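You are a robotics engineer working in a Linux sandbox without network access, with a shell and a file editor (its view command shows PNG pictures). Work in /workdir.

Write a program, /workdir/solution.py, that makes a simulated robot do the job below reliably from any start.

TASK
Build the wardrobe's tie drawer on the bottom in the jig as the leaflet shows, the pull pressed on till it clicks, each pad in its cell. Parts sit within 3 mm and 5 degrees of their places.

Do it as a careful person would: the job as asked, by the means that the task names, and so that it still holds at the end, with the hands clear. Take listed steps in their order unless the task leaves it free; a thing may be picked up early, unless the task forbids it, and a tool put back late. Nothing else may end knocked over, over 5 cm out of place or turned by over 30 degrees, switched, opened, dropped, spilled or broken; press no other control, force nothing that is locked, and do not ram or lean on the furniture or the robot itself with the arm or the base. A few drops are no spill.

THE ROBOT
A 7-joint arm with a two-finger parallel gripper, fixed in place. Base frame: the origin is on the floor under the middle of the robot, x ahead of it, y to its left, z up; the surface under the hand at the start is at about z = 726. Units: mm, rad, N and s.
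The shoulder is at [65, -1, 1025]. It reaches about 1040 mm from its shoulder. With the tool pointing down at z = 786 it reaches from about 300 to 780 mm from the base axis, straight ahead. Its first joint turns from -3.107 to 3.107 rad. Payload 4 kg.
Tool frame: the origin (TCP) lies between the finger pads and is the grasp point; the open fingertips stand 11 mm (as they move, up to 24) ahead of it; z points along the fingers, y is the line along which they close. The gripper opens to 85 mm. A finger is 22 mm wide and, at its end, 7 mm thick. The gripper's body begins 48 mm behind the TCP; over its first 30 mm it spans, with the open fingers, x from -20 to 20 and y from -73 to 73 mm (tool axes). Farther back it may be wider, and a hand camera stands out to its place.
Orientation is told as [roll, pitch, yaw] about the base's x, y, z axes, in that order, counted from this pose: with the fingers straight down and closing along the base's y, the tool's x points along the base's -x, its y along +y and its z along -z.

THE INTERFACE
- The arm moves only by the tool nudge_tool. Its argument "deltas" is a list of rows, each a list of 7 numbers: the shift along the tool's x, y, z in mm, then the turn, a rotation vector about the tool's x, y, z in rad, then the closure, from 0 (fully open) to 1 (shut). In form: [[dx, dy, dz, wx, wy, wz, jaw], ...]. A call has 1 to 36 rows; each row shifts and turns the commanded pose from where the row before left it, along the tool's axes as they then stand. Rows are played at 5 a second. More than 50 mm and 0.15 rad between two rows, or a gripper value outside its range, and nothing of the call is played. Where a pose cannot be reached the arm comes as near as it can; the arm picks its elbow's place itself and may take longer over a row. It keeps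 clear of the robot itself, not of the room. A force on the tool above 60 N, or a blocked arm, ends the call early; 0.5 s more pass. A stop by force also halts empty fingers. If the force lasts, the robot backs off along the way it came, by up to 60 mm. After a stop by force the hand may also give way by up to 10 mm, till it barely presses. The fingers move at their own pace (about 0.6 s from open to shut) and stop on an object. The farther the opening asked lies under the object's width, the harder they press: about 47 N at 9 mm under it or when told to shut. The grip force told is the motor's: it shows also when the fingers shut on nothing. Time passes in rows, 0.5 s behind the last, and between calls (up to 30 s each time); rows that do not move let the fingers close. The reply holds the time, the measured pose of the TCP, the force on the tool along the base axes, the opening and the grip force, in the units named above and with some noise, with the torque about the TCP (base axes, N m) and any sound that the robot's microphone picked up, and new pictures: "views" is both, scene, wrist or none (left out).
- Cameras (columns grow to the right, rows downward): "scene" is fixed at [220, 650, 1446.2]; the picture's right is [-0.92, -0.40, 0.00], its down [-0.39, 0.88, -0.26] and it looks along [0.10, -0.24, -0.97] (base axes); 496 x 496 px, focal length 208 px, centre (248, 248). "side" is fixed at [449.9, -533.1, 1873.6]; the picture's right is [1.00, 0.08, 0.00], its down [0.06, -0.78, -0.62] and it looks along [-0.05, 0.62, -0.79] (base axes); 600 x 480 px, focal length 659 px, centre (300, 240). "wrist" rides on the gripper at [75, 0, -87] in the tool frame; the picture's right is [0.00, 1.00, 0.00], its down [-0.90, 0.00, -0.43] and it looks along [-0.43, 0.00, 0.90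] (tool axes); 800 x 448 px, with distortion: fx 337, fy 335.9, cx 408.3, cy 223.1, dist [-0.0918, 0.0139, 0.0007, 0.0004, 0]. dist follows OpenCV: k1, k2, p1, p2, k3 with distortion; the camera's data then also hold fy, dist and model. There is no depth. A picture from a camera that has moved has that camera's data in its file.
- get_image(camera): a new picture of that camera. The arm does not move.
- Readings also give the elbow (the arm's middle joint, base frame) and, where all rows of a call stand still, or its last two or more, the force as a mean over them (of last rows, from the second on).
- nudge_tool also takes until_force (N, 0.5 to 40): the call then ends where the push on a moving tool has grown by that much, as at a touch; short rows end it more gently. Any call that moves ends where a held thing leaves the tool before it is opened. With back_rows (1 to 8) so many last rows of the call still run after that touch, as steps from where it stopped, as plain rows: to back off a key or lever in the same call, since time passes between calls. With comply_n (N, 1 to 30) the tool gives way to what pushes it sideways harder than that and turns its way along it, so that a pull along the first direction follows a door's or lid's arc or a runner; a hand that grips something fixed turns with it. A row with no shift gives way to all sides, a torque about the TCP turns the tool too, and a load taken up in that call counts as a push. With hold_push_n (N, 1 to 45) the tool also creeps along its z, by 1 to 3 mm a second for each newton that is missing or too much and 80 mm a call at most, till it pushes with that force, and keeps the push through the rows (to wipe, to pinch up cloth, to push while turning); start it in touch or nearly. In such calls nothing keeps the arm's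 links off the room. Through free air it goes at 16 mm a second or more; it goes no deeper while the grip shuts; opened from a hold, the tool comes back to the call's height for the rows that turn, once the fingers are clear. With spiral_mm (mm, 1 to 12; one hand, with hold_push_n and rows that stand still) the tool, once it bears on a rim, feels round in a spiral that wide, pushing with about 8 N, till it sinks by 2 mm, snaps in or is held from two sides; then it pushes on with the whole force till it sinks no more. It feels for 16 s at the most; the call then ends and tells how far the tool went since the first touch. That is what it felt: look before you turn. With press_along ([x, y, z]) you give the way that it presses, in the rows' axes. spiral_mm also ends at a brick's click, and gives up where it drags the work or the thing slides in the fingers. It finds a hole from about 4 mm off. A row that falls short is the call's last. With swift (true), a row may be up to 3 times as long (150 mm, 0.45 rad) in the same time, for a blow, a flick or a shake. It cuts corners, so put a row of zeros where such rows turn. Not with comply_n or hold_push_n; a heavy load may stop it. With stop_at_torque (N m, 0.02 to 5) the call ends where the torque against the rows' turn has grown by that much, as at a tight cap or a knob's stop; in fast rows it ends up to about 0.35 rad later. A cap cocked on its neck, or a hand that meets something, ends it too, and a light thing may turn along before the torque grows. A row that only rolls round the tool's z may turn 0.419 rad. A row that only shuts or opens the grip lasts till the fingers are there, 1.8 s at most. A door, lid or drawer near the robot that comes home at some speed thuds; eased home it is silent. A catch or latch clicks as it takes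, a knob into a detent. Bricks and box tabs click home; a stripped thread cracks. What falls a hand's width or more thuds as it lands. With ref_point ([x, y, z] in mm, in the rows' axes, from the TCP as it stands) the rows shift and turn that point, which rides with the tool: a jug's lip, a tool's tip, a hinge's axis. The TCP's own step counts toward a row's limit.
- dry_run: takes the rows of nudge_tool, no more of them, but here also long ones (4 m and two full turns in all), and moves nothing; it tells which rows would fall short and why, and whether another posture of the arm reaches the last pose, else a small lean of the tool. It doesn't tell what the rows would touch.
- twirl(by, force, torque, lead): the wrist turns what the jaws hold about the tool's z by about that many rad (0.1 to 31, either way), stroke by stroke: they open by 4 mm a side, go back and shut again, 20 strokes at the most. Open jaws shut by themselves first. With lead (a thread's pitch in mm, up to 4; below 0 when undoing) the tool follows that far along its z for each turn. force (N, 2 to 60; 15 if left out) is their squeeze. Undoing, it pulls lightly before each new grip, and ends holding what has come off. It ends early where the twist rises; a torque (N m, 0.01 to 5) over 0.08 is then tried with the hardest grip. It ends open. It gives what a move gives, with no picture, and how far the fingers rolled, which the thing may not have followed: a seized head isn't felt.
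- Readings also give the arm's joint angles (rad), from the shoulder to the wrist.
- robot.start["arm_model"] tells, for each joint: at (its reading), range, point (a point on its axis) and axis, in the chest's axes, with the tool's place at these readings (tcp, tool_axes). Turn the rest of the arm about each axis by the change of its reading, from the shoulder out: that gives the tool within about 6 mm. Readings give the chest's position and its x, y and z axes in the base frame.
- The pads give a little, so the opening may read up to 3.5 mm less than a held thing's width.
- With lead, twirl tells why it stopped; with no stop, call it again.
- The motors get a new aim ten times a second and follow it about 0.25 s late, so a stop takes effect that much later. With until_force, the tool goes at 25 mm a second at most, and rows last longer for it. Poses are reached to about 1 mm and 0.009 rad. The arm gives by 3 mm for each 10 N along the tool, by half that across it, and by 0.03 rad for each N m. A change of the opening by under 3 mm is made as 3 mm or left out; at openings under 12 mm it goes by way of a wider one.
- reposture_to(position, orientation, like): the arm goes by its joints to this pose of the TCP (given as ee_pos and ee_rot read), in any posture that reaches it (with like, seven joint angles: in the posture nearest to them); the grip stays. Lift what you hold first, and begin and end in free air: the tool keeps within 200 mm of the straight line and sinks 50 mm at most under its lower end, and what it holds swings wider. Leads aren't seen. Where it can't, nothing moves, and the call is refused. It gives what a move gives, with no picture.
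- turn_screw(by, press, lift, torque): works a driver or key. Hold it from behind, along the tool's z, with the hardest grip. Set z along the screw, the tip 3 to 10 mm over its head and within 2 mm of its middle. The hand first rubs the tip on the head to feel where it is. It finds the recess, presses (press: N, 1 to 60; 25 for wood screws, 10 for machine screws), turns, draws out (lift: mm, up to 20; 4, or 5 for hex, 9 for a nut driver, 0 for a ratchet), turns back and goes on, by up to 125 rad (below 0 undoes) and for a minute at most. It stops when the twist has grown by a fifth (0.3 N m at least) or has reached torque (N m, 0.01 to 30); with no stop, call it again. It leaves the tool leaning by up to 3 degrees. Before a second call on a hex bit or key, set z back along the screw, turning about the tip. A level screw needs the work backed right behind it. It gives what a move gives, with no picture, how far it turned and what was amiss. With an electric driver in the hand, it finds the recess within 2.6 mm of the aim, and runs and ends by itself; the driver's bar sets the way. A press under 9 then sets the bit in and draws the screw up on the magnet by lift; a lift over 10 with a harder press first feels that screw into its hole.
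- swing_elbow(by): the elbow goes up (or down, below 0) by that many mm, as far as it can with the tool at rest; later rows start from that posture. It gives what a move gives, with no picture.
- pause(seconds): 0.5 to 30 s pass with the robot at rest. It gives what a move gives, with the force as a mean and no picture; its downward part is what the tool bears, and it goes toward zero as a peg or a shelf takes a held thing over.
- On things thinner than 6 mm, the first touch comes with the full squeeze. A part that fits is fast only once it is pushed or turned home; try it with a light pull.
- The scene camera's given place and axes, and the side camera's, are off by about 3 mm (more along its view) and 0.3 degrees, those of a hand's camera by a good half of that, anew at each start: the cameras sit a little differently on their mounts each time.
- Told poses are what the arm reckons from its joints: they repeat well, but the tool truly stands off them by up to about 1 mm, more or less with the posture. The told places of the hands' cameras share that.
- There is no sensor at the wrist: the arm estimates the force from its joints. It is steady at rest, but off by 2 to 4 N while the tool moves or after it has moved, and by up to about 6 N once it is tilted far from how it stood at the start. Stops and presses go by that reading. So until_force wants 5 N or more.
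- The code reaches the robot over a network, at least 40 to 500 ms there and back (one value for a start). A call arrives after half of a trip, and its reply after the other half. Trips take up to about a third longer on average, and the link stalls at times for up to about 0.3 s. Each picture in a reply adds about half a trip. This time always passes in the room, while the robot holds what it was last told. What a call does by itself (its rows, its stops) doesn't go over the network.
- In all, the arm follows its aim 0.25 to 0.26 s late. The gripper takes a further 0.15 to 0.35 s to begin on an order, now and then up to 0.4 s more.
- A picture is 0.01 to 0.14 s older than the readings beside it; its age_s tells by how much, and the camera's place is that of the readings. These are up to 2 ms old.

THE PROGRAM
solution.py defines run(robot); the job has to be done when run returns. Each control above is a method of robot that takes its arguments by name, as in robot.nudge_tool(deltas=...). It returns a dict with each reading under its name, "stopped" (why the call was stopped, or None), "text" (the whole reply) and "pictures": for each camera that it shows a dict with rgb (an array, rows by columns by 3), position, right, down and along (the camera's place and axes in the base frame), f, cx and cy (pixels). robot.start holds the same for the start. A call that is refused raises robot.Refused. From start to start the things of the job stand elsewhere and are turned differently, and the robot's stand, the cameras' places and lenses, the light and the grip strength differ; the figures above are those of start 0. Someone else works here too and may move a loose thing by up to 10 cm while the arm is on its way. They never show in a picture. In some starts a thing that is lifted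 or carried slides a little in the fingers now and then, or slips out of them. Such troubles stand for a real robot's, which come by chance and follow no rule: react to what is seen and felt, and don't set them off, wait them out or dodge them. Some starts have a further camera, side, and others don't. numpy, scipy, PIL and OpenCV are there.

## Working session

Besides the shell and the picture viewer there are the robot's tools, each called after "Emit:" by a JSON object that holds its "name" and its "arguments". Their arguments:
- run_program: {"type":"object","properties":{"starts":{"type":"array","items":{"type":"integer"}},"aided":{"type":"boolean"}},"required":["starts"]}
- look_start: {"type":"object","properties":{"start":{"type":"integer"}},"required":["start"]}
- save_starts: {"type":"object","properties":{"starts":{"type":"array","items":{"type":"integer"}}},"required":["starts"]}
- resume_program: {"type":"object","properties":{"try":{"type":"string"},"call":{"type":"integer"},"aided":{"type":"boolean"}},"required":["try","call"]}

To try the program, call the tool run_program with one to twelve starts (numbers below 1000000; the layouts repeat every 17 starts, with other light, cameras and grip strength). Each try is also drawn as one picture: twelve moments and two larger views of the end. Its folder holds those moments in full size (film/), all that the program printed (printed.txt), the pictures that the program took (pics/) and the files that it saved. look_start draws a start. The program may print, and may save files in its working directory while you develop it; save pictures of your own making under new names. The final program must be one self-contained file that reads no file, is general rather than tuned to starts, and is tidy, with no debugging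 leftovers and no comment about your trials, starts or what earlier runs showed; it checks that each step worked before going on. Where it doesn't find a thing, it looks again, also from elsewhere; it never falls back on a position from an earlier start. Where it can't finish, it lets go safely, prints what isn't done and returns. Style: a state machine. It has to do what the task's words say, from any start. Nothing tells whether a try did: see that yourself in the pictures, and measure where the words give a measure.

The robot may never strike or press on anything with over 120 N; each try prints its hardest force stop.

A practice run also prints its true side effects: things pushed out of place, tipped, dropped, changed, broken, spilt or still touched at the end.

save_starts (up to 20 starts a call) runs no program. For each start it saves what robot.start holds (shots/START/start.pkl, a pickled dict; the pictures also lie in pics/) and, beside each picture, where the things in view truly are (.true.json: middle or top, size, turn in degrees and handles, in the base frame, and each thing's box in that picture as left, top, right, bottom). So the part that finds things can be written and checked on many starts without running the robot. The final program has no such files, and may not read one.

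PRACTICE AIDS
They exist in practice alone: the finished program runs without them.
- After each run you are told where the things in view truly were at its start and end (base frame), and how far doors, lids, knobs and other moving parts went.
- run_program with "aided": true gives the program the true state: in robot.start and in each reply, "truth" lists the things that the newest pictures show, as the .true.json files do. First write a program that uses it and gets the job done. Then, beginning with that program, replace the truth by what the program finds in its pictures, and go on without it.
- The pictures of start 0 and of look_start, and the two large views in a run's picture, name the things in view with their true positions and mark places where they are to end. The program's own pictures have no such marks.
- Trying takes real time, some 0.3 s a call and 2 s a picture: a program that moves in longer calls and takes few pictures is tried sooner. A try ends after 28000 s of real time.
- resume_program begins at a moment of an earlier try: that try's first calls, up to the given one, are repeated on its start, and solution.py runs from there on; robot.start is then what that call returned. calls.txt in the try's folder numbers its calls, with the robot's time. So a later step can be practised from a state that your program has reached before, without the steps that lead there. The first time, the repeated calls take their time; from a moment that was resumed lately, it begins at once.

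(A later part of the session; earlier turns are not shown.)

View /workdir/tmp/m.png

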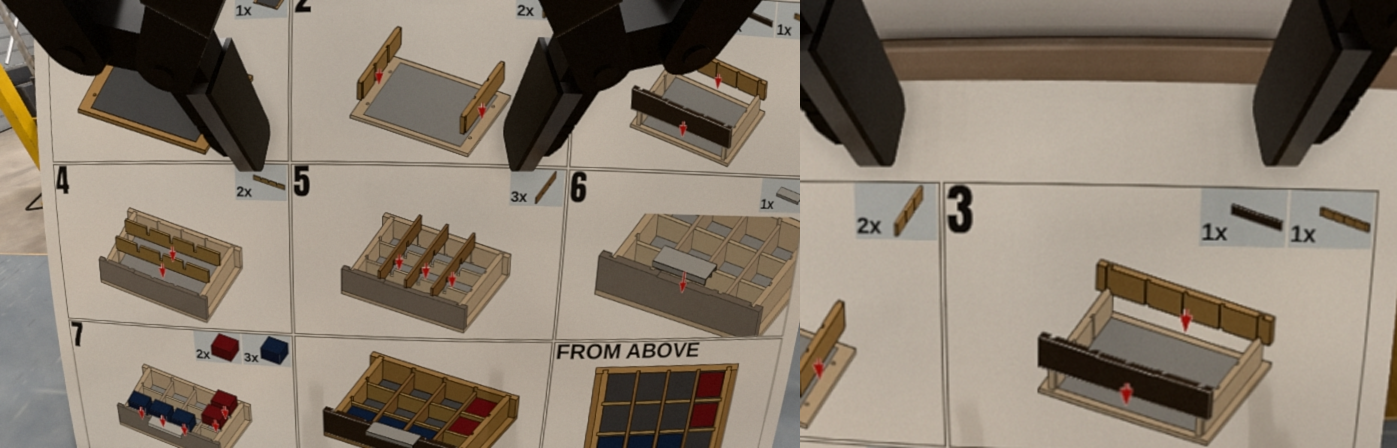

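```bash
cd /workdir; wc -l src/*.py; cat src/a_base.py src/c_parts.py
```

```text
    95 src/a_base.py
   186 src/b_vision.py
   237 src/c_jig.py
   460 src/c_parts.py
   219 src/d_arm.py
   621 src/e_job.py
    74 src/e_test.py
    93 src/z_dev.py
  1985 total
"""Builds the wardrobe's tie drawer in its jig, guided by the wrist camera.

Lengths are in mm. Once the jig is found, all places are told in its frame: the origin is the
middle of the drawer bottom's top face, x runs to the right and y towards the drawer's back.
"""
from copy import copy
from dataclasses import dataclass
from itertools import permutations, product

import cv2
import numpy as np
from scipy.ndimage import distance_transform_edt, gaussian_filter1d, map_coordinates, maximum_filter1d
from scipy.spatial.transform import Rotation

# ---------------------------------------------------------------- geometry

DEG = np.pi / 180
UP = np.array([0.0, 0.0, 1.0])
FINGERS_DOWN = np.diag([-1.0, 1.0, -1.0])
CAMERA_IN_TOOL = np.array([75.0, 0.0, -87.0])


def wrap(angle, period=2 * np.pi):
    return (angle + period / 2) % period - period / 2


def unit(vector):
    return vector / np.linalg.norm(vector, axis=-1, keepdims=True)


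def rotation(vector):
    return Rotation.from_rotvec(np.array(vector, float)).as_matrix()


def spin(angle):
    return rotation(UP * angle)


def heading(angle):
    return np.array([np.cos(angle), np.sin(angle), 0.0])


class Frame:
    """A rigid placement: maps points from its own axes to those that it is told in."""

    def __init__(self, p=(0.0, 0.0, 0.0), R=np.eye(3)):
        self.p, self.R = np.array(p, float), np.array(R, float)

    @classmethod
    def level(cls, x, y, z, yaw):
        return cls((x, y, z), spin(yaw))

    def __call__(self, points):
        return np.asarray(points, float) @ self.R.T + self.p

    def __matmul__(self, other):
        return Frame(self(other.p), self.R @ other.R)

    @property
    def inverse(self):
        return Frame(-self.R.T @ self.p, self.R.T)

    @property
    def yaw(self):
        return np.arctan2(self.R[1, 0], self.R[0, 0])

    @property
    def tilt(self):
        return np.arccos(np.clip(self.R[2, 2], -1, 1))

    def moved(self, step):
        """Shifted by step[:3] and turned by step[3:6], both in its own axes."""
        return self @ Frame(step[:3], rotation(step[3:6]))


def raised(frame, height):
    return Frame(frame.p + UP * height, frame.R)


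def at_height(frame, z):
    return raised(frame, z - frame.p[2])


def tool_frame(p, yaw, lean=(0.0, 0.0)):
    """The hand with its fingers down and its camera on the side opposite to heading(yaw)."""
    return Frame(p, rotation([lean[0], lean[1], 0.0]) @ spin(yaw) @ FINGERS_DOWN)


def yaw_and_lean(R):
    axis = np.cross(-UP, R[:, 2])
    lean = axis * np.arctan2(np.linalg.norm(axis), -R[2, 2]) / max(np.linalg.norm(axis), 1e-12)
    upright = rotation(-lean) @ R @ FINGERS_DOWN
    return np.arctan2(upright[1, 0], upright[0, 0]), lean[:2]


# ---------------------------------------------------------------- the parts

@dataclass
class Take:
    """A way to take a fallen part."""
    tool: Frame
    gap: float          # how far the jaws are open on the way in
    width: float        # and once they hold it
    held: Frame         # the part in the tool's axes
    merit: float
    depth: float        # how far the fingers reach along it
    upright: bool = False       # whether it can be stood in its slot from this grip


class Part:
    """A part of the kit. Its axes: the origin amid its top face, x along it, z up."""
    turns = 1           # in how many turns about z it looks the same
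    sides = 2           # from how many sides it can be gripped
    leans = (0, 10, -10, 20, -20)       # how the hand may lean along it, in degrees
    rolls = (0, 4, -4, 8, -8)           # and how it may lean across it
    spans = (1,)        # along which of its axes the jaws can span it
    marks = (0,)        # where along it it can be taken after a fall
    slants = (0, 25, -25)       # and how the hand may lean then
    grip_at = 0.0       # how far from its middle it is gripped, so that its near end shows
    dowels = tail = 0.0     # how far its dowels and its dovetails stand out
    outward = 0.0       # how far towards its -y it is set in, to clear the ends that it joins

    def __init__(self, name, size, home):
        self.name, self.size = name, size
        self.home = Frame.level(*home[:3], home[3] * DEG)
        self.pose = None        # where it stands
        self.store = None       # where it can be put back
        self.bearing = np.zeros(3)      # where its x axis pointed when it left the fingers

    @property
    def block(self):
        return Block(self.pose, (self.size[0] / 2, self.size[1] / 2))

    @property
    def gap(self):
        return self.size[1] + 13

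    @property
    def foot(self):
        return -UP * (self.size[2] + self.dowels)

    @property
    def middle(self):
        return -UP * self.size[2] / 2

    @property
    def corners(self):
        return np.array([(x * self.size[0], y * self.size[1], z)
                         for x, y, z in product((-0.5, 0.5), (-0.5, 0.5), (0, self.foot[2]))])

    def top_at(self, p):
        """How high its top is when it stands at p."""
        return ground(p) - self.foot[2]

    def stands(self, pose):
        return bool(pose.tilt < 8 * DEG and abs(pose.p[2] - self.top_at(pose.p)) < 7)

    def grounded(self, view, pose):
        """Pose stood level on the ground, where the view shows it."""
        sight = view.camera.p - pose.p
        return Frame.level(*(pose.p + sight * np.nan_to_num(self.top_at(pose.p) - pose.p[2]) / sight[2]), pose.yaw)

    def alike(self, pose):
        """The placements in which the part looks the same."""
        return [pose @ Frame(R=spin(2 * np.pi * k / self.turns)) for k in range(self.turns)]

    def flipped(self, pose):
        return pose @ Frame(2 * self.middle, rotation([np.pi, 0, 0]))

    def grips(self):
        """Tool poses, in the part's axes, that hold it across its width."""
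        for side, lean, roll in product(range(self.sides), np.radians(self.leans), np.radians(self.rolls)):
            yaw = 2 * np.pi * side / self.sides
            R = spin(yaw) @ rotation([roll, 0, 0]) @ rotation([0, lean, 0]) @ FINGERS_DOWN
            depth = self.depth - 11 * abs(np.sin(lean)) - self.size[1] / 2 * abs(np.sin(roll))
            tips = -heading(yaw) * (self.grip_at + self.depth / 2 * np.tan(lean)) - UP * depth
            yield Frame(tips - R[:, 2] * fingertip(self.size[1]), R)

    def extent(self, direction):
        """How far it reaches from its middle that way."""
        return np.min(np.divide(self.size, 2) / np.maximum(np.abs(self.pose.R.T @ direction), 1e-6))

    def takes(self):
        """The ways to take it from above however it lies."""
        depths = (24, 18, 13, 9, 5)
        for k, side, lean, depth, mark in product(self.spans, (-1, 1), np.radians(self.slants), depths, self.marks):
            closing = side * self.pose.R[:, k]
            if abs(closing[2]) < 0.75:
                ahead = rotation(closing * lean) @ unit(closing * closing[2] - UP)
                half = self.extent(ahead)
                depth = min(depth, 2 * half - 1)
                tool = Frame(self.pose(self.middle + (mark, 0, 0)) + ahead * (depth - half - fingertip(self.size[k])),
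                             np.array([np.cross(closing, ahead), closing, ahead]).T)
                merit = min(depth, 18) - abs(mark) / 15
                yield Take(tool, self.size[k] + 16, self.size[k], tool.inverse @ self.pose, merit, depth)

    def layings(self, held):
        """Tool poses, with their costs, that lay it in the empty rack; best so that it settles the right way up."""
        for yaw, lean in product(np.arange(8) * np.pi / 4, np.radians((0, 25, -25, 45, -40, 55, -55))):
            tool = tool_frame(RACKS[0].top.p, yaw, heading(yaw + np.pi / 2) * lean)
            pose = tool @ held
            yield raised(tool, RACK_FLOOR - pose(self.corners)[:, 2].min()), np.clip(self.topples(pose.tilt / DEG), 0, 20)

    def locate(self, views, around, others):
        """The placements, tilted or not, in which the views show such parts, other than the known ones."""
        sketch = Sketch(views, around, Room([other.block for other in others]), np.add(self.size, (2 * self.tail, 0, 0)))
        found = []
        for (score, top), x, y in product(self.boxes(sketch), (-1, 1), (-1, 1)):
            pose = top @ Frame(self.middle, np.diag([x, y, x * y])) @ Frame(-self.middle)
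            found.append((score + self.likeness(sketch, pose) + 0.15 * (pose.R[2, 2] + self.bearing @ pose.R[:, 0]), pose))
        return strongest(found, self.LEAST_SCORE, np.inf)

    def fit(self, view, guess, spread, reaches):
        return fit_frame([view], lambda eye: self.edges, guess, spread, reaches)

    def measure(self, view, guess):
        """Its place at rest near guess, if the picture shows it there."""
        pose, shares = self.fit(view, guess, (4, 4, 0.5, 0, 0, 3), (12, 6, 3, 2))
        NOTE('measure', fmt(guess.inverse @ pose), shares.round(2))
        return pose if shares.min() > 0.55 else None

    def in_place(self, view):
        """How it sits at its home, if the picture shows it there."""
        pose, shares = self.fit(view, self.home, (1, 1, 0.1, 0, 0, 0.5), (4, 3, 2))
        NOTE('HOME', self.name, fmt(self.home.inverse @ pose), shares.round(2))
        return pose if shares[1] > 0.4 else None

    def follow(self, view, guess):
        """Its place in the fingers, where it may have slid or tilted."""
        best, most = None, 0.0
        for slide in (*range(0, 1 - int(self.depth), -3), 3):
            pose, shares = self.fit(view, raised(guess, slide), (3, 0.3, 3, 0, 2, 0.3), (5, 3, 2, 2))
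            if shares.min() > 0.5 and shares.sum() > most + 0.1:
                best, most = pose, shares.sum()
        NOTE('follow', best and fmt(guess.inverse @ best), round(most, 2))
        return best


class Panel(Part):
    """A wall or divider. Grooves open towards its +y; notches are cut into its top, slits into its foot."""
    depth, spans = 22.0, (2,)
    LEAST_SCORE = 2.65

    def __init__(self, name, size, home, rack, entry, joint, grooves=(), notches=(), slits=(), grip_at=0.0, tail=0.0,
                 recess=0.0, trestle=(-290, 0, COMB_TOP, 0)):
        super().__init__(name, size, home)
        self.pose = self.store = Frame.level(rack[0], 0, SLOT_FLOOR + size[2], rack[1] * DEG)
        self.entry, self.joint, self.grip_at, self.dark, self.trestle = entry, joint, grip_at, recess > 0, trestle
        self.turns = 1 if grooves else 2
        self.marks = np.outer((-1, 1), (0, 15, 30, 70, size[0] / 2 - 10)).ravel()[1:]
        self.tail, self.dowels = tail, 7.0 if tail else 0.0
        self.cuts = np.array([(middle + x, 0, -size[2] * share) for cuts, *span in
                              ((grooves, 0.1, 0.9), (notches, 0.1, 0.45), (slits, 0.55, 0.9))
                              for middle, _ in cuts for x in (-3.3, 3.3) for share in np.linspace(*span, 5)])
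        self.outward = 0.55 if recess else 0.25 if grooves and not tail else 0.0
        self.edges = self.top_edges(list(grooves), list(notches), tail, recess)

    def stands(self, pose):
        """One that has fallen is always stood in its slot afresh."""
        return False

    def top_at(self, p):
        return SLOT_FLOOR + self.size[2] if ground(p) == RACK_FLOOR else super().top_at(p)

    def top_edges(self, grooves, notches, tail, recess):
        half, side = self.size[0] / 2, self.size[1] / 2
        tint, end = ANY if self.dark else BRIGHT, min(side - 1, 2.5)

        def height(x):
            return -2.0 if abs(x) < recess else 0.0

        def stretches(cuts):
            marks = [-half, half] + [middle + s * width / 2 for middle, width in cuts for s in (-1, 1)]
            marks = sorted(marks + ([-recess, -recess, recess, recess] if recess else []))
            return [(a + 1.5, b - 1.5, height((a + b) / 2)) for a, b in zip(marks[::2], marks[1::2]) if b - a > 5]

        def walls(middle, width, low, high):
            a, b, z = middle - width / 2, middle + width / 2, height(middle) if width < 20 else 0.0
            return [((a, low, z), (a, high, z)), ((b, high, z), (b, low, z))]

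        flanks = [((b, side, z), (a, side, z)) for a, b, z in stretches(grooves + notches)]
        flanks += [((a, -side, z), (b, -side, z)) for a, b, z in stretches(notches)]
        cuts = [wall for cut in grooves for wall in walls(*cut, side - 3.4, side - 1.2)]
        cuts += [walls(*cut, -end, end)[1] for cut in notches]
        cuts += walls(0, 2 * recess, -end, end) if recess else []
        x = half + tail
        ends = [((x, -end, 0), (x, end, 0)), ((-x, end, 0), (-x, -end, 0))]
        return np.vstack([edges(flanks, tint, 3), edges(ends, tint, 0.5)] + ([edges(cuts, BRIGHT, 0.5)] if cuts else []))

    def boxes(self, sketch):
        return [sketch.refine(top) for _, top in sketch.guesses()]

    def likeness(self, sketch, pose):
        """Above 0 if the views show wood there, and the cuts that it would show lying at pose."""
        body = pose(np.array(list(product(np.linspace(-0.4, 0.4, 9), [0], (-0.2, -0.5, -0.8)))) * self.size)
        wood = np.mean([warmth(view.colours_at(body)) > np.percentile(warmth(np.float32(view.rgb[::16, ::16])), 15) + 0.035
                        for view in sketch.views])
        up, score = pose.R[2, 1], min(0, wood - 0.8)
        if abs(up) < 0.5 or (up < 0 and self.turns == 1):
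            return score
        points = self.cuts + (0, np.sign(up) * self.size[1] / 2, 0)
        return score + max(sketch.support(pose(points + (x, 0, 0)), pose.R[:, 2]).mean() for x in (-2, 0, 2)) - 0.2

    def takes(self):
        """Also by its faces. If it lies flat the hand comes in aslant, and closing swings it up."""
        yield from super().takes()
        thickness, aslant = self.size[1], np.arctan2(self.pose.R[2, 1], self.pose.R[2, 2])
        for side, swing, depth, mark in product((-1, 1), np.radians((0, 15, 30, 40, 50)), (18, 13, 10), self.marks):
            swing *= np.sign(aslant)
            if abs(aslant - swing) < 52 * DEG and depth * abs(np.tan(swing)) < 16:
                span = thickness / np.cos(swing) + depth * abs(np.tan(swing))
                grip = Frame((mark, 0, fingertip(thickness) - depth), spin(np.pi * (side < 0)) @ FINGERS_DOWN)
                corner = Frame((0, -np.sign(aslant) * thickness / 2, 0))
                tool = self.pose @ corner @ Frame(R=rotation([-swing, 0, 0])) @ Frame(corner.p * -span / thickness) @ grip
                yield Take(tool, span + 9 + 8 * (swing == 0), thickness, grip.inverse,
                           20 + depth / 2 - abs(swing) * 8 - abs(mark) / 15, depth, upright=True)

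    def layings(self, held):
        """Flat on its trestle, with room for a finger under its top, which lies at a given place and faces a given way."""
        facing, face = heading(self.trestle[3] * DEG), np.sign(self.pose.R[2, 1]) * UP
        top = Frame(self.trestle[:3] + UP * self.size[1] / 2, np.array([np.cross(face, facing), face, facing]).T)
        yield top @ held.inverse, 0

    def measure(self, view, guess):
        fits = [self.fit(view, guess @ Frame(R=spin(yaw)), (4, 3, 0.5, 0, 0, 2), (10, 5, 3, 2)) for yaw in (0, np.pi)]
        NOTE('measure', [(fmt(guess.inverse @ f), s.round(2)) for f, s in fits])
        pose, shares = max(fits, key=lambda fit: fit[1].sum())
        return pose if shares.min() > 0.55 else None

    def search(self, view):
        """Looks for a narrow top face of the right length, standing on the bench or in a rack."""
        step, half = 1.5, 330
        length, inner, outer = (round(v / step) for v in (self.size[0], self.size[1] / 2 - 1.8, self.size[1] / 2 + 2.5))
        found = []
        for floor, top in ((BENCH, BENCH - self.foot[2]), (RACK_FLOOR, SLOT_FLOOR + self.size[2])):
            centre = Frame([*view.camera.p[:2], top])
            image, seen = view.plan(centre, half, step)
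            light, tone = image @ np.float32([0.6, 0.4, 0]), warmth(image)
            bench = np.median(light[seen])
            wood = seen & (tone > np.percentile(tone[seen], 20) + 0.05)
            wood &= light < 0.85 * bench if self.dark else light > bench
            layers = np.dstack([light, wood, ground(grid(centre, half, step)) == floor]).astype(np.float32)
            middle = (len(layers) - 1) / 2
            for yaw in np.arange(0, 180, 1.5):
                turned = cv2.warpAffine(layers, cv2.getRotationMatrix2D((middle, middle), yaw, 1), layers.shape[:2])
                light = turned[..., 0]
                falls = [np.roll(light, s * inner, 0) - np.roll(light, s * outer, 0) for s in (-1, 1)]
                ridge = np.clip(np.minimum(*(np.abs(falls) if self.dark else falls)) / 15, 0, 1) * turned[..., 1]
                beyond = cv2.blur(ridge, (10, 1))
                reach = length // 2 + 10
                score = cv2.blur(ridge, (length, 1)) - 0.3 * (np.roll(beyond, reach, 1) + np.roll(beyond, -reach, 1))
                score *= turned[..., 2]
                row, column = np.unravel_index(np.argmax(score), score.shape)
                pose = centre @ Frame(R=spin(yaw * DEG)) @ Frame(((column - middle) * step, (row - middle) * step, 0))
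                found.append((score[row, column], pose))
        return strongest(found, 0.4, 20)


class Pull(Part):
    """The edge pull: a plate with a lip at -y and a channel for the drawer front at +y."""
    depth, grip_at, entry, joint = 10.5, 5.0, (9, 3), 45
    marks, slants = (0, 25, -25), (0, 25, -25, 50, -50)
    CHANNEL, LEAST_SCORE = 8.8, 1.4
    edges = edges(rectangle(45, 17, corner=2), BRIGHT, 2)

    def grips(self):
        """Only those from which the camera sees the ribs at its end."""
        return [grip for grip in super().grips() if abs(grip(CAMERA_IN_TOOL)[0]) > 56]

    def topples(self, tilt):
        """Above 0 if it may not come to rest the right way up, when let go at that tilt."""
        return 2 * (tilt - 78) if tilt > 78 else tilt / 20

    def boxes(self, sketch):
        """Its outline is not that of a box, so the rough placements have to do."""
        return sketch.guesses()

    def likeness(self, sketch, pose):
        """It is whiter than the bench and the wood."""
        face = pose(self.middle + np.array(list(product((-35, -12, 12, 35), (-9, 0, 9), [0]))))
        white = [view.colours_at(face).min(-1) / np.median(view.rgb[::8, ::8].min(-1)) for view in sketch.views]
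        return np.clip(5 * (np.median(white) - 1.25), -1.5, 0.3)

    def locate(self, views, around, others):
        """Upside down it shows its middle rib."""
        poses = []
        for pose in super().locate(views, around, others):
            plans = [view.plan(pose @ Frame(self.middle), 32, 1.0) for view in views]
            lines = [np.abs(np.diff(image[22:43].mean((1, 2)), 2)).max() for image, seen in plans if seen[22:43].all()]
            NOTE('ribs', np.round(lines, 1))
            poses.append(self.flipped(pose) if max(lines, default=0) > 5 and pose.R[2, 2] > 0.5 else pose)
        return poses

    def search(self, view):
        step, half = 3.0, 390
        centre = Frame([*view.camera.p[:2], BENCH + self.size[2]])
        image, seen = view.plan(centre, half, step)
        white = image.min(-1) / np.median(image.min(-1)[seen])
        found = []
        for yaw in np.arange(0, 180, 5) * DEG:
            x, y = patch(63, step, yaw)
            template = np.where((x < 55) & (y < 27), 0.0, np.nan)
            template[(x < 45) & (y < 17)] = 1
            score = correlate(np.clip(white, 1, 1.4), seen, template)
            row, column = np.unravel_index(np.argmax(score), score.shape)
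            found.append((score[row, column], centre @ Frame.level(column * step - half, row * step - half, 0, yaw)))
        return strongest(found, 0.6, 40)

    def channel_side(self, view, pose):
        """Above 0 if the channel lies on pose's +y side: the middle rib, seen at the end, is nearer to it."""
        end = 45 * np.sign(pose.inverse(view.camera.p)[0])
        across, down = np.meshgrid([-0.5, 0, 0.5], np.arange(-7, -2.9, 0.5))
        ribs = [np.mean(view.colours_at(pose(np.stack([np.full(across.shape, end), across + y, down], -1))))
                for y in (1.6, -1.6)]
        return (ribs[0] - ribs[1]) / (sum(ribs) + 20)


class Pad(Part):
    """A square pad with rounded edges: a blue cushion, or a red ring pad of three rolls."""
    sides, depth, spans = 4, 18.0, (0, 1, 2)
    leans = (0, 12, -12, 22, -22, 32, -32)

    def __init__(self, name, cell, ribbed):
        height, self.rounding, self.turns = (30, 5.4, 2) if ribbed else (34, 9.3, 4)
        super().__init__(name, (48, 48, height), (*cell, height, 0))
        self.ribbed = ribbed

    def topples(self, tilt):
        return min(tilt, 180 - tilt) - 35

    def outline(self, eye):
        flat = 24 - self.rounding
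        rolls = np.r_[np.linspace(-flat, -13, 4), -2, 0, 2, np.linspace(13, flat, 4)]
        across = rolls if self.ribbed else np.linspace(-flat, flat, 11)
        upright = np.linspace(-1, 1, 5) * (self.size[2] / 2 - self.rounding)
        return silhouette(self.size, self.rounding, eye, (across, across, upright), BRIGHT)

    def masked(self, view):
        """The view with all that has the pad's colour in white, and the rest in black."""
        image = view.rgb.astype(np.float32) + 6
        greys = image[(np.ptp(image, axis=2) < 0.3 * image.max(2)) & (image.max(2) > 50)]
        grey = np.median(greys[warmth(greys) <= np.median(warmth(greys))], 0)
        red, green, blue = np.moveaxis(np.log(cv2.GaussianBlur(image, (3, 3), 0.6) / grey), -1, 0)
        strength = np.minimum(red - green - 0.55, blue - green + 0.45) if self.ribbed else blue - red - 0.25
        return view.painted(np.clip(50 + 500 * strength, 0, 100))

    def fit(self, view, guess, spread, reaches):
        return fit_frame([self.masked(view)], self.outline, guess, spread, reaches, bloom=0.7)

    def search(self, view):
        step, half = 2.0, 400
        centre = Frame([*view.camera.p[:2], BENCH + self.size[2] - self.rounding])
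        image, seen = self.masked(view).plan(centre, half, step)
        mask = cv2.morphologyEx((seen & (image[..., 0] > 50)).astype(np.uint8), cv2.MORPH_CLOSE, np.ones((3, 3)))
        depth = cv2.distanceTransform(mask, cv2.DIST_L2, 5) * step
        slope = [cv2.Sobel(cv2.GaussianBlur(mask.astype(np.float32), (0, 0), 1.5), -1, *d) for d in ((1, 0), (0, 1))]
        fourfold = np.hypot(*slope) * np.exp(4j * np.arctan2(slope[1], slope[0]))
        rows, columns = np.indices(mask.shape)
        found = []
        while depth.max() > 13 and len(found) < 8:
            row, column = np.unravel_index(np.argmax(depth), depth.shape)
            distance = np.hypot(rows - row, columns - column) * step
            near = (distance < 33) & (mask > 0)
            if depth.max() < 34:
                found.append(centre @ Frame.level(columns[near].mean() * step - half, rows[near].mean() * step - half,
                                                  self.rounding, np.angle(fourfold[distance < 38].sum()) / 4))
            depth[distance < max(40, 1.6 * depth.max())] = 0
        return found

    def locate(self, views, around, others):
        step, half = 4.0, 240
        masks, levels = [self.masked(view) for view in views], np.arange(BENCH - 8, 110, step)
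        points = np.array([grid(Frame([*around[:2], z]), half, step) for z in levels])
        seen = np.array([mask.shows(mask.camera.inverse(points)) for mask in masks])
        filled = np.array([mask.colours_at(points)[..., 0] > 30 for mask in masks])
        depth = distance_transform_edt(np.all(filled | ~seen, 0) & (seen.sum(0) > 1)) * step
        depth[(levels < BENCH + 12) | (levels > 90)] = 0
        placed = [other.pose(other.middle) for other in others if isinstance(other, Pad)]
        for middle in placed:
            depth[np.linalg.norm(points - middle, axis=-1) < 30] = 0
        found = []
        while depth.max() > 12 and len(found) < 4:
            centre = points[depth > depth.max() - 0.1][0]
            depth[np.linalg.norm((points - centre)[..., :2], axis=-1) < 38] = 0
            fits = [fit_frame(masks, self.outline, Frame(centre, spin(yaw) @ rotation([tilt, 0, 0])) @ Frame(-self.middle),
                              (6, 6, 6, 12, 12, 12), (12, 6, 3, 2), bloom=0.5)
                    for yaw, tilt in product(np.arange(0, 180, 30) * DEG, np.arange(0, 180, 45) * DEG)]
            pose, shares = max(fits, key=lambda fit: fit[1].sum() + 0.1 * abs(fit[0].R[2, 2]))
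            NOTE('located', fmt(pose), shares.round(2))
            if all(np.linalg.norm(pose(self.middle) - middle) > 28 for middle in placed):
                found.append((shares.mean(), pose if pose.R[2, 2] > 0 else self.flipped(pose)))
        return strongest(found, 0.4, 30)

    def in_place(self, view):
        """In the shade of its cell its upper rim shows by its hue; a ring pad's rolls show better still."""
        cover, (x, y) = self.masked(view).plan(self.home, 32, 1.0)[0], patch(32, 1.0, 0)
        if cover[(x < 15) & (y < 15)].mean() < 70 or cover[(x > 27) | (y > 28)].mean() > 3:
            return None
        mix = np.float32([100, -130, 30] if self.ribbed else [-50, -50, 100])
        hue = view.painted(np.log(cv2.GaussianBlur(view.rgb + np.float32(12), (0, 0), 0.7)) @ mix)
        rim = edges(np.add(rectangle(24.4, 24.4, self.rounding + 0.7), (0, 0, -self.rounding)), BRIGHT, 1.5)
        pose, shares = fit_frame([hue], lambda eye: rim, self.home, (3, 3, 10, 0, 0, 3), (12, 6, 3, 2), bloom=0.7)
        NOTE('HOME', self.name, fmt(self.home.inverse @ pose), shares.round(2))
        if shares.mean() < 0.4 or np.any(np.abs(pose.p - self.home.p) > (5, 6.5, 12)):
            return None
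        rolls = np.vstack([edges(np.add(rectangle(22.8, 6.6, 3), (0, y, -2.5)), RED, 1.5) for y in (-16, 0, 16)])
        view, outline, reaches = (view, rolls, (7, 4, 2)) if self.ribbed else (hue, rim, (12, 6, 3, 2))
        return fit_frame([view], lambda eye: outline, self.home, (3, 3, 0.1, 0, 0, 3), reaches, bloom=0.7)[0]

    def measure(self, view, guess):
        """A ring pad's x axis runs along its rolls."""
        pose = super().measure(view, guess)
        if pose and self.ribbed:
            face = cv2.GaussianBlur(view.plan(pose, 16, 1.0)[0][..., 0], (0, 0), 1)
            if np.abs(np.diff(face, axis=0)).sum() < np.abs(np.diff(face, axis=1)).sum():
                return pose @ Frame(R=spin(np.pi / 2))
        return pose


def strongest(found, least, apart):
    """The best few of (score, placement), each some way from the better ones."""
    kept = []
    for score, pose in sorted(found, key=lambda item: -item[0]):
        if score > least and all(np.linalg.norm(pose.p[:2] - other.p[:2]) > apart for other in kept):
            NOTE('candidate', round(float(score), 2), fmt(pose))
            kept.append(pose)
    return kept[:4]


def kit():
    """The parts in the leaflet's order, with their places in the drawer: x, y, top, yaw."""
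    side = dict(size=(179, 12, 48), entry=(7, 2), joint=70, grooves=[(-31, 7), (31, 7)], grip_at=18, tail=6.5,
                trestle=(179, 0, 30, 180))
    wall = dict(entry=(48, 40), joint=120, grooves=[(-120, 9.5), (-58.5, 7), (0, 7), (58.5, 7), (120, 9.5)])
    long = dict(size=(235, 6, 36), entry=(48, 40), joint=117, notches=[(-58.5, 9), (0, 9), (58.5, 9)])
    short = dict(size=(187, 6, 36), entry=(60, 40), joint=93, slits=[(-31, 7), (31, 7)], grip_at=13)
    return [
        Panel("left side", home=(-120, 0, 48, -90), rack=(-205, -90), **side),
        Panel("right side", home=(120, 0, 48, 90), rack=(-255, 90), **side),
        Panel("front", (276, 12, 60), home=(0, -96, 60, 0), rack=(-355, -90), recess=45.5, trestle=(0, 10, 48, -90), **wall),
        Panel("back", (276, 12, 48), home=(0, 96, 48, 180), rack=(-305, -90), **wall),
        Panel("near long divider", home=(0, -31, 36, 0), rack=(195, 90), **long),
        Panel("far long divider", home=(0, 31, 36, 0), rack=(225, 90), **long),
        Panel("left short divider", home=(-58.5, 0, 36, 90), rack=(255, 90), **short),
        Panel("middle short divider", home=(0, 0, 36, 90), rack=(285, 90), **short),
        Panel("right short divider", home=(58.5, 0, 36, 90), rack=(315, 90), **short),
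        Pull("pull", (90, 34, 11), (0, -104.8, 60, 0)),
        Pad("left watch cushion", (-87.75, -62), ribbed=False),
        Pad("middle watch cushion", (-29.25, -62), ribbed=False),
        Pad("right watch cushion", (29.25, -62), ribbed=False),
        Pad("near ring pad", (87.75, 0), ribbed=True),
        Pad("far ring pad", (87.75, 62), ribbed=True),
    ]
```

```bash
cd /workdir; sed -n 1,420p src/e_job.py
```

```text
# ---------------------------------------------------------------- the job

CLEARANCE = 84.0    # things are carried this high, over the drawer and the racks
AISLE = 130.0       # up to this y the hand is clear of the leaflets however it is turned
PATIENCE = 10       # so many troubles with one part end the job
TIME_LIMIT = 2400.0
NUDGE = 1.6         # a pad that lies farther than this from the middle of its cell is drawn there
LOOKOUTS = [(480, 200), (480, -150), (250, 450), (200, -450)]       # base frame
SURVEY = [(-200, 150), (120, 190), (380, 220), (430, -30), (200, -120), (-250, -100), (-450, 60)]
CALIBRATION = [((-140, 30, 190), 0), ((-160, -30, 240), 0), ((-40, 110, 170), -90), ((40, 130, 230), -90),
               ((140, 30, 190), 180), ((160, -30, 240), 180)]
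PECKS = [(0, 0, 0), (0, 0.8, -0.8), (0, -0.8, 0.8), (1.5, 0, 0), (-1.5, 0, 0), (0, 1.5, 1.5), (0, -1.5, -1.5)]


class Job:
    """The state machine: each state is a method that returns the next one."""

    def __init__(self, robot):
        self.arm = Arm(robot)
        self.todo, self.built = kit(), []
        self.grip = None        # the tool in the axes of the part, as chosen
        self.held = None        # the part in the tool's axes, while it is held
        self.seen = None        # the same, as the last picture in the fingers had it
        self.width = 0.0        # how wide it is where it is held
        self.upright = True     # whether it can be put back from that grip
        self.target = None      # where the held part is to go
        self.room = None        # what stands around the part that is to be picked
        self.suspects = []      # places where the part may lie fallen
        self.misses = []        # tool poses in which the fallen part was not got
        self.felt = False       # whether the fingertips have felt the part at home
        self.survey = SURVEY
        self.troubles = self.pecks = self.nudges = 0

    def run(self):
        state = self.find_jig
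        while state:
            exhausted = self.troubles >= PATIENCE or self.arm.reply["clock"] > TIME_LIMIT
            if exhausted and state in (self.approach, self.search, self.find_fallen, self.salvage):
                state = self.finish
            NOTE('##', state.__name__, self.todo and self.part.name)
            try:
                if self.arm.wound and state in (self.approach, self.salvage, self.put_back, self.set_down):
                    self.unwind()
                state = state()
            except (Trouble, self.arm.robot.Refused) as trouble:
                print(f"{self.part.name if self.todo else 'drawer'}: {trouble}")
                NOTE('TROUBLE', trouble)
                self.troubles += 1
                state = self.recover if self.todo and self.troubles < PATIENCE + 3 else None
        print("Not done: " + ", ".join(part.name for part in self.todo) if self.todo else "The drawer is built.")

    # ------------------------------------------------------------ helpers

    @property
    def part(self):
        return self.todo[0]

    def others(self):
        """The other parts whose places are known."""
        own = self.part.pose.p if self.part.pose else np.inf
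        return self.built + [part for part in self.todo[1:] if part.pose and np.linalg.norm(part.pose.p - own) > 8]

    def blocks(self):
        return [part.block for part in self.others()]

    def passing(self, tool, held):
        """The tool raised, if need be, so that it and what it holds pass over the work."""
        points = np.vstack([hand_points(self.arm.gap)] + ([held(self.part.corners)] if held else []))
        return raised(tool, max(0, CLEARANCE - tool(points)[:, 2].min()))

    def route(self, goal):
        """Waypoints to goal that lead over the work and keep out of the leaflets."""
        start, end = (self.passing(pose, self.held) for pose in (self.arm.aim, goal))
        off = start.inverse @ end
        if np.linalg.norm((goal.p - start.p)[:2]) < 15 and Rotation.from_matrix(off.R).magnitude() < 0.2:
            return [goal]
        aisle = [Frame((pose.p[0], min(pose.p[1], AISLE), pose.p[2]), pose.R) for pose in (start, end)]
        return [start, aisle[0], *self.arm.detour(*aisle), aisle[1], end, goal]

    def look_at(self, point, distance, aside=(0, 0)):
        """A picture from as nearly above the point as the arm and the leaflets allow, or None."""
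        yaw = self.arm.easy_yaw(point)
        point = point + spin(yaw) @ [*aside, 0]
        for tilt in np.array([25, 15, 35, 5, 45, -5, 55]) * DEG:
            slant = tilt - 25 * DEG
            tool = viewpoint(point + distance * (UP * np.cos(slant) + heading(yaw) * np.sin(slant)), yaw, tilt)
            if self.arm.reaches(tool) and Room([]).overlap(tool, 85, 0).max() < -20:
                return self.arm.look(*self.route(tool), gap=85)
        return None

    def unwind(self):
        """Brings the arm back to its plain posture, high over the drawer."""
        arm, point = self.arm, np.array([0, -20, 330])
        arm.move(self.passing(arm.aim, self.held), stride=6)
        arm.move(at_height(arm.aim, point[2]))
        NOTE('UNWIND', arm.reply['joint angles'])
        arm.reposture(tool_frame(point, arm.easy_yaw(point)))

    def overview(self):
        return self.look_at(np.array([0, -30, 0]), 280)

    def landing(self, held):
        """The handiest way to put the part home as it is held: its cost, placement and fall."""
        part, room, ways = self.part, Room([part.block for part in self.built]), [(np.inf, None, 0)]
        for home in part.alike(part.home):
            tool = home @ held.inverse
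            fall = max(0, room.overlap(tool, part.size[1] + 6, 1).max() + 2) if isinstance(part, Pad) else 0
            if self.arm.reaches(tool, self.passing(tool, held)):
                ways.append((fall / 4 + self.arm.strain(tool), home, fall))
        return min(ways, key=lambda way: way[0])

    def taking(self):
        """The best way to take the fallen part, with its cost."""
        arm, ways = self.arm, []
        for take in self.part.takes():
            way_in = [take.tool.moved([0, 0, -back, 0, 0, 0]) for back in (0, 8, 25, 60)]
            stations = [(tool, take.gap) for tool in way_in] + [(take.tool, take.width)]
            crowding = max(self.room.overlap(tool, gap, 1).max() for tool, gap in stations)
            missed = sum(np.linalg.norm(take.tool((0, 0, -40)) - tool((0, 0, -40))) < 14 for tool in self.misses)
            ways.append((3 * max(0, crowding) + arm.strain(take.tool) / 12 + 8 * missed - take.merit, take, way_in[-1]))
        best = np.inf, None
        for cost, take, above in sorted(ways, key=lambda way: way[0]):
            if cost < best[0] and arm.reaches(take.tool, above, raised(take.tool, 90)):
                cost += 0 if take.upright else self.laying(take.held, take.gap)[0]
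                best = min(best, (cost, take), key=lambda way: way[0])
        return best

    def laying(self, held, gap):
        """The handiest way to lay down a part that is held as it fell: its cost and the tool's pose.
        It is best laid crosswise to the arm, which can then lean to either of its ends."""
        ways = []
        for tool, cost in self.part.layings(held):
            cost += 3 * max(0, self.room.overlap(tool, gap, 0).max() - 2) + self.arm.strain(tool) / 10
            ways.append((cost + 2 * abs(heading(self.arm.easy_yaw(tool.p)) @ (tool @ held).R[:, 0]), tool))
        reached = (way for way in sorted(ways, key=lambda way: way[0]) if self.arm.reaches(way[1], raised(way[1], 90)))
        return next(reached, (np.inf, None))

    def fitted(self, home):
        """Home, shifted as the parts that it joins are shifted from theirs."""
        shifts = np.zeros((2, 3))
        for shift, point in zip(shifts, home([(-self.part.joint, 0, 0), (self.part.joint, 0, 0)])):
            for mate in self.built:
                if mate.block.covers(point, 3):
                    shift += home.R.T @ (mate.pose(mate.home.inverse(point)) - point)
        NOTE('mates', shifts.round(2).tolist())
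        return self.offset(home, shifts[:, 0].mean(), *(shifts[:, 1] - self.part.outward))

    def offset(self, pose, along, first, second):
        """Pose shifted lengthwise, and sideways at the part's first and second joint."""
        return pose @ Frame.level(along, (first + second) / 2, 0, (second - first) / (2 * self.part.joint))

    def holding(self):
        return self.arm.reply["grasp_force"] > 2 and -4 < self.arm.opening - self.width < 2.5

    def let_go(self, gap):
        if self.held is not None:
            self.part.bearing, self.held = (self.arm.tool @ self.held).R[:, 0], None
        self.arm.grip(gap)
        self.arm.go(self.arm.aim.moved([0, 0, -30, 0, 0, 0]), stride=15)

    def study_grip(self, view, rest):
        """Measures how the part sits in the fingers while it still rests on the ground."""
        part = self.part
        fit, shares = part.fit(view, rest, (1, 0.5, 0.1, 0, 0, 0.3), (5, 3, 2))
        NOTE('gripped', fmt(rest.inverse @ fit), shares.round(2))
        rest = fit if shares.min() > 0.5 else rest
        if isinstance(part, Pull) and part.channel_side(view, rest) < 0:
            about = Frame(R=spin(np.pi))
            rest, part.pose, self.grip = rest @ about, part.pose @ about, about @ self.grip
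        unroll = [0, 0, 0, -(self.grip @ view.tool.inverse @ rest).R[2, 1], 0, 0]
        self.held, self.seen = (view.tool.inverse @ pose.moved(unroll) for pose in (rest, part.follow(view, rest) or rest))

    def watch(self, view):
        """Follows the part if it has slid in the fingers; gripped in its middle, it slides straight down."""
        part, before = self.part, view.tool @ self.seen
        now = part.follow(view, before)
        change = before.inverse @ (now or before)
        if abs(change.p[2]) > 1.8 or abs(change.R[2, 0]) > 1.3 * DEG:
            if not part.grip_at and abs(change.R[2, 0]) < 1.3 * DEG:
                change = Frame(change.p * UP)
            NOTE('SLID', fmt(change))
            self.held, self.seen = self.held @ change, self.seen @ change
        off = self.grip @ self.held
        if now is None or abs(off.R[2, 0]) > 8 * DEG or off.p[2] < min(-6, 8 - part.depth):
            raise Trouble("it has slid too far in the fingers")

    def carry(self, tool, **options):
        self.arm.go(*self.route(tool), rest=1, **options)
        if not self.holding():
            raise Trouble("it slipped out of the fingers")

    def touch_top(self, point, yaw, above=16):
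        """Feels down with the shut fingertips on to a point, with the hand leaning if it has to."""
        for lean in np.radians((0, 15, 30, 38, 44, 50)):
            R = tool_frame(point, yaw, heading(self.arm.easy_yaw(point) + np.pi / 2) * lean).R
            tool = Frame(point - R[:, 2] * fingertip(0) + UP * 11 * np.sin(lean), R)
            if self.arm.reaches(tool, self.passing(tool, None)):
                self.arm.go(*self.route(raised(tool, above)), gap=0, rest=2)
                self.arm.lower(tool.p[2] - 5, 6, stride=4)
                return
        raise Trouble("it cannot be reached")

    def drag(self, point, shift, yaw, turn=0.0):
        """Draws a thing along by the fingertips on its top."""
        self.touch_top(point, yaw, max(16, 70 - point[2]))
        down = raised(self.arm.aim, -3)
        self.arm.move(down, Frame(down.p + shift, spin(turn) @ down.R), stride=3, rest=1)
        self.arm.go(raised(self.arm.aim, 30), stride=8)

    def try_again(self, why):
        """Lifts the part out of its joints for another go."""
        self.arm.go(self.passing(self.arm.aim, self.held), stride=6)
        self.pecks += 1
        if self.pecks % len(PECKS) == 0:
            self.troubles += 2
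            raise Trouble(why)
        return self.check_grip

    # ------------------------------------------------------------ states: finding things

    def find_jig(self):
        arm = self.arm
        arm.go(at_height(arm.aim, max(arm.aim.p[2], 1090)), gap=85)
        for x, y in LOOKOUTS:
            arm.reposture(viewpoint((x, y, 1170), np.arctan2(y, x) + np.pi, 15 * DEG))
            jig = find_jig(arm.look())
            if jig:
                arm.work_in(jig)
                return self.calibrate
        print("The jig is nowhere to be seen.")
        return None

    def calibrate(self):
        arm = self.arm
        poses = [viewpoint(eye, yaw * DEG) for eye, yaw in CALIBRATION]
        jig, eye, share = calibrate([arm.look(pose) for pose in poses if arm.reaches(pose)] + [self.overview()], arm.eye)
        NOTE('jig', fmt(arm.work @ jig), fmt(arm.eye.inverse @ eye), share)
        if share < 0.6:
            print("The jig cannot be measured.")
            return None
        arm.work_in(jig)
        arm.eye = eye
        return self.next_part

    def next_part(self):
        if not self.todo:
            return self.finish
        self.troubles = self.pecks = self.nudges = 0
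        self.room, self.suspects, self.misses, self.felt = Room(self.blocks()), [], [], False
        return self.approach if self.part.pose else self.search

    def search(self):
        """Looks where the part was last seen, then round the bench from where the last search ended."""
        part, suspects = self.part, [self.part.pose.p] if self.part.pose else []
        for spot in [tuple(place[:2]) for place in suspects] + self.survey:
            if spot in self.survey:
                self.survey = [*self.survey[self.survey.index(spot):], *self.survey[:self.survey.index(spot)]]
            view = self.look_at(np.array([*spot, BENCH]), 290)
            guesses = [guess for guess in part.search(view) if np.isfinite(ground(guess.p))] if view else []
            for guess in sorted(guesses, key=lambda guess: np.linalg.norm(guess.p[:2] - spot)):
                close = self.look_at(guess.p, 240)
                for again in part.search(close) if close else []:
                    if np.linalg.norm(again.p - guess.p) < 60:
                        pose = part.measure(close, part.grounded(close, again))
                        if pose:
                            part.pose = pose
                            self.room = Room(self.blocks(), close, part.block)
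                            return self.approach
                        if all(np.linalg.norm((again.p - place)[:2]) > 100 for place in suspects):
                            suspects.append(again.p)
        self.suspects = [np.zeros(3), *suspects]
        self.troubles += 2
        raise Trouble("it does not stand anywhere")

    def find_fallen(self):
        """Looks from several sides at a place where the part may have fallen."""
        part, spot = self.part, np.array([*self.suspects.pop(0)[:2], 0.0])
        views = [self.look_at(spot, 300, aside) for aside in ((20, 0), (75, -100), (75, 100), (-50, 0))]
        views = [view for view in views if view]
        NOTE('FALLEN', spot.round())
        poses = part.locate(views, spot, self.others()) if len(views) > 2 else []
        for twin in self.todo * (isinstance(part, Pad) and len(views) > 0):
            sunk = [pose for pose in poses if np.all(np.abs(pose(part.middle) - twin.home(part.middle)) < (14, 14, 24))]
            if twin.size == part.size and (sunk or twin.in_place(views[0])):
                self.todo.insert(0, self.todo.pop(self.todo.index(twin)))
                self.target, twin.pose, self.suspects = twin.home, [*sunk, twin.home][0], []
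                self.room = Room(self.blocks())
                return self.level_pad
        if not poses:
            return self.find_fallen if self.suspects else self.search
        pose = min(poses, key=lambda pose: np.linalg.norm((pose.p - spot)[:2]) + 500 * part.stands(pose))
        self.suspects = []
        part.pose = part.grounded(views[0], pose) if part.stands(pose) else pose
        self.room = Room(self.blocks())
        return self.approach if part.stands(pose) else self.salvage

    # ------------------------------------------------------------ states: picking

    def approach(self):
        """Brings the open hand over the part, for the best grip, and looks whether it is still there."""
        arm, part, ways = self.arm, self.part, []
        for grip in part.grips():
            tool = part.pose @ grip
            if arm.reaches(tool, self.passing(tool, grip.inverse), raised(tool, 60)):
                crowding = max(self.room.overlap(Frame(tool.p + shift, tool.R), part.gap, 1).max()
                               for shift in ((0, 0, 0), (0, 0, 60), (0, -40, 60)))
                ways.append((3 * max(0, crowding) + arm.strain(tool) + self.landing(grip.inverse)[0], grip))
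        cost, grip = min(ways, key=lambda way: way[0], default=(np.inf, None))
        NOTE('grips', sorted(round(float(way[0]), 1) for way in ways)[:5], fmt(part.pose))
        if np.isinf(cost):
            return self.draw_nearer
        tool = part.pose @ grip
        pose = part.measure(arm.look(*self.route(raised(tool, 60)), gap=part.gap), part.pose)
        if pose is None:
            self.troubles += 1
            return self.find_fallen if self.suspects else self.search
        self.suspects = []
        turn = round(wrap(part.pose.yaw - pose.yaw) / (np.pi / 2)) * np.pi / 2
        part.pose, self.grip = pose, Frame(R=spin(turn)) @ grip
        part.store = part.store if isinstance(part, Panel) else pose
        return self.grasp

    def draw_nearer(self):
        """Draws a low part that lies too far off for a good grip towards the robot."""
        part, yaw = self.part, self.arm.easy_yaw(self.part.pose.p)
        if isinstance(part, Panel):
            raise Trouble("it cannot be reached")
        self.troubles += 1
        self.drag(part.pose.p, 40 * heading(yaw), yaw)
        return self.search

    def grasp(self):
        arm, part = self.arm, self.part
        tool = part.pose @ self.grip
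        arm.go(raised(tool, part.depth + 8), stride=20)
        if not arm.lower(tool.p[2], 10) and arm.tool.p[2] > tool.p[2] + 3:
            raise Trouble("the fingers met something")
        self.width, self.upright = part.size[1], True
        arm.grip(0)
        arm.move(rest=1, picture=not isinstance(part, Pad))
        if not self.holding():
            raise Trouble("the fingers did not get it")
        rest = arm.tool @ self.grip.inverse
        rest = Frame.level(*rest.p[:2], part.pose.p[2], rest.yaw)
        rest = rest @ Frame(rest.inverse(part.pose.p) * np.abs(rest.R.T @ arm.tool.R[:, 0]).round() * [1, 1, 0])
        self.held = arm.tool.inverse @ rest
        if not isinstance(part, Pad):
            self.study_grip(arm.view(), rest)
        NOTE('held', fmt(self.grip @ self.held))
        arm.go(raised(arm.aim, 24), stride=8)
        return self.lay_pad if isinstance(part, Pad) else self.check_grip

    # ------------------------------------------------------------ states: building

    def check_grip(self):
        """Holds the part over the felt, against which it shows well, and measures how it sits."""
        arm, part = self.arm, self.part
        home = self.landing(self.held)[1]
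        if home is None:
            raise Trouble("it cannot be put home from this grip")
        self.target = self.fitted(home)
        tool = self.passing(home @ self.grip, self.held)
        tool.p[:2] += 25 * heading(yaw_and_lean(tool.R)[0])[:2] - home.p[:2] / 4
        self.carry(tool, picture=True)
        view = arm.view()
        self.watch(view)
        fit, shares = part.fit(view, view.tool @ self.held, (0.1, 0.5, 0, 0, 0, 0.3), (3, 2))
        NOTE('checked', fmt((view.tool @ self.held).inverse @ fit), shares.round(2), fmt(self.grip @ self.held))
        if shares[1] > 0.5:
            self.held = view.tool.inverse @ fit
        arm.go(self.passing(self.target @ self.held.inverse, self.held))
        return self.enter

    def enter(self):
        """Feels the part into its joints. Where it catches it is wiggled, or else lifted for another go."""
        arm, part = self.arm, self.part
        tool = self.offset(self.target, *PECK(self)) @ self.held.inverse
        over = raised(tool, part.entry[0] + 6)
        arm.clicked = False
        arm.go(raised(over, min(18, arm.aim.p[2] - over.p[2])), stride=15)
        if not arm.lower(over.p[2], 9):
            return self.try_again("it meets the work too early")
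        arm.settle(over, self.held(part.foot))
        NOTE('lined', fmt(self.target.inverse @ arm.tool @ self.held @ Frame(part.foot)))
        free, wiggles = arm.give, [1.6, 2.4, 2.0]
        for _ in range(20):
            if arm.aim.p[2] < tool.p[2] + part.entry[1] + 1:
                break
            arm.move(raised(arm.aim, -2))
            while arm.caught(free):
                NOTE('CAUGHT', round(arm.aim.p[2] - tool.p[2], 1), (arm.give - free).round(2))
                if not wiggles:
                    return self.try_again("it does not enter its joints")
                arm.wiggle(wiggles.pop(0), 1.2 if abs(arm.give[0] - free[0]) < 2.5 else 0)
        if not self.holding():
            raise Trouble("it slipped out of the fingers")
        return self.press_pull if isinstance(part, Pull) else self.seat

    def seat(self):
        """Pushes the panel down until a firm push takes it no further."""
        arm, part = self.arm, self.part
        home = (self.target @ self.held.inverse).p[2]
        arm.lower(home, 15, stride=5)
        for _ in range(6):
            if arm.press(28) < 1 or arm.tool.p[2] < home - 2:
                break
        proud = arm.tool.p[2] - home
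        NOTE('SEATED', fmt(self.target.inverse @ arm.tool @ self.held))
        if proud > min(part.entry[0] / 2, 10):
            return self.try_again("it does not go home")
        self.let_go(part.gap)
        return self.push_home if abs(proud) > 1.3 else self.inspect

    def push_home(self):
        """Presses on the panel's top near both ends with the fingertips, and feels how high it stands."""
        arm, part = self.arm, self.part
        for force in (30, 45):
            proud = []
            for point in self.target([(-0.72 * part.joint, 0, 0), (0.72 * part.joint, 0, 0)]):
                easy = arm.easy_yaw(point)
```

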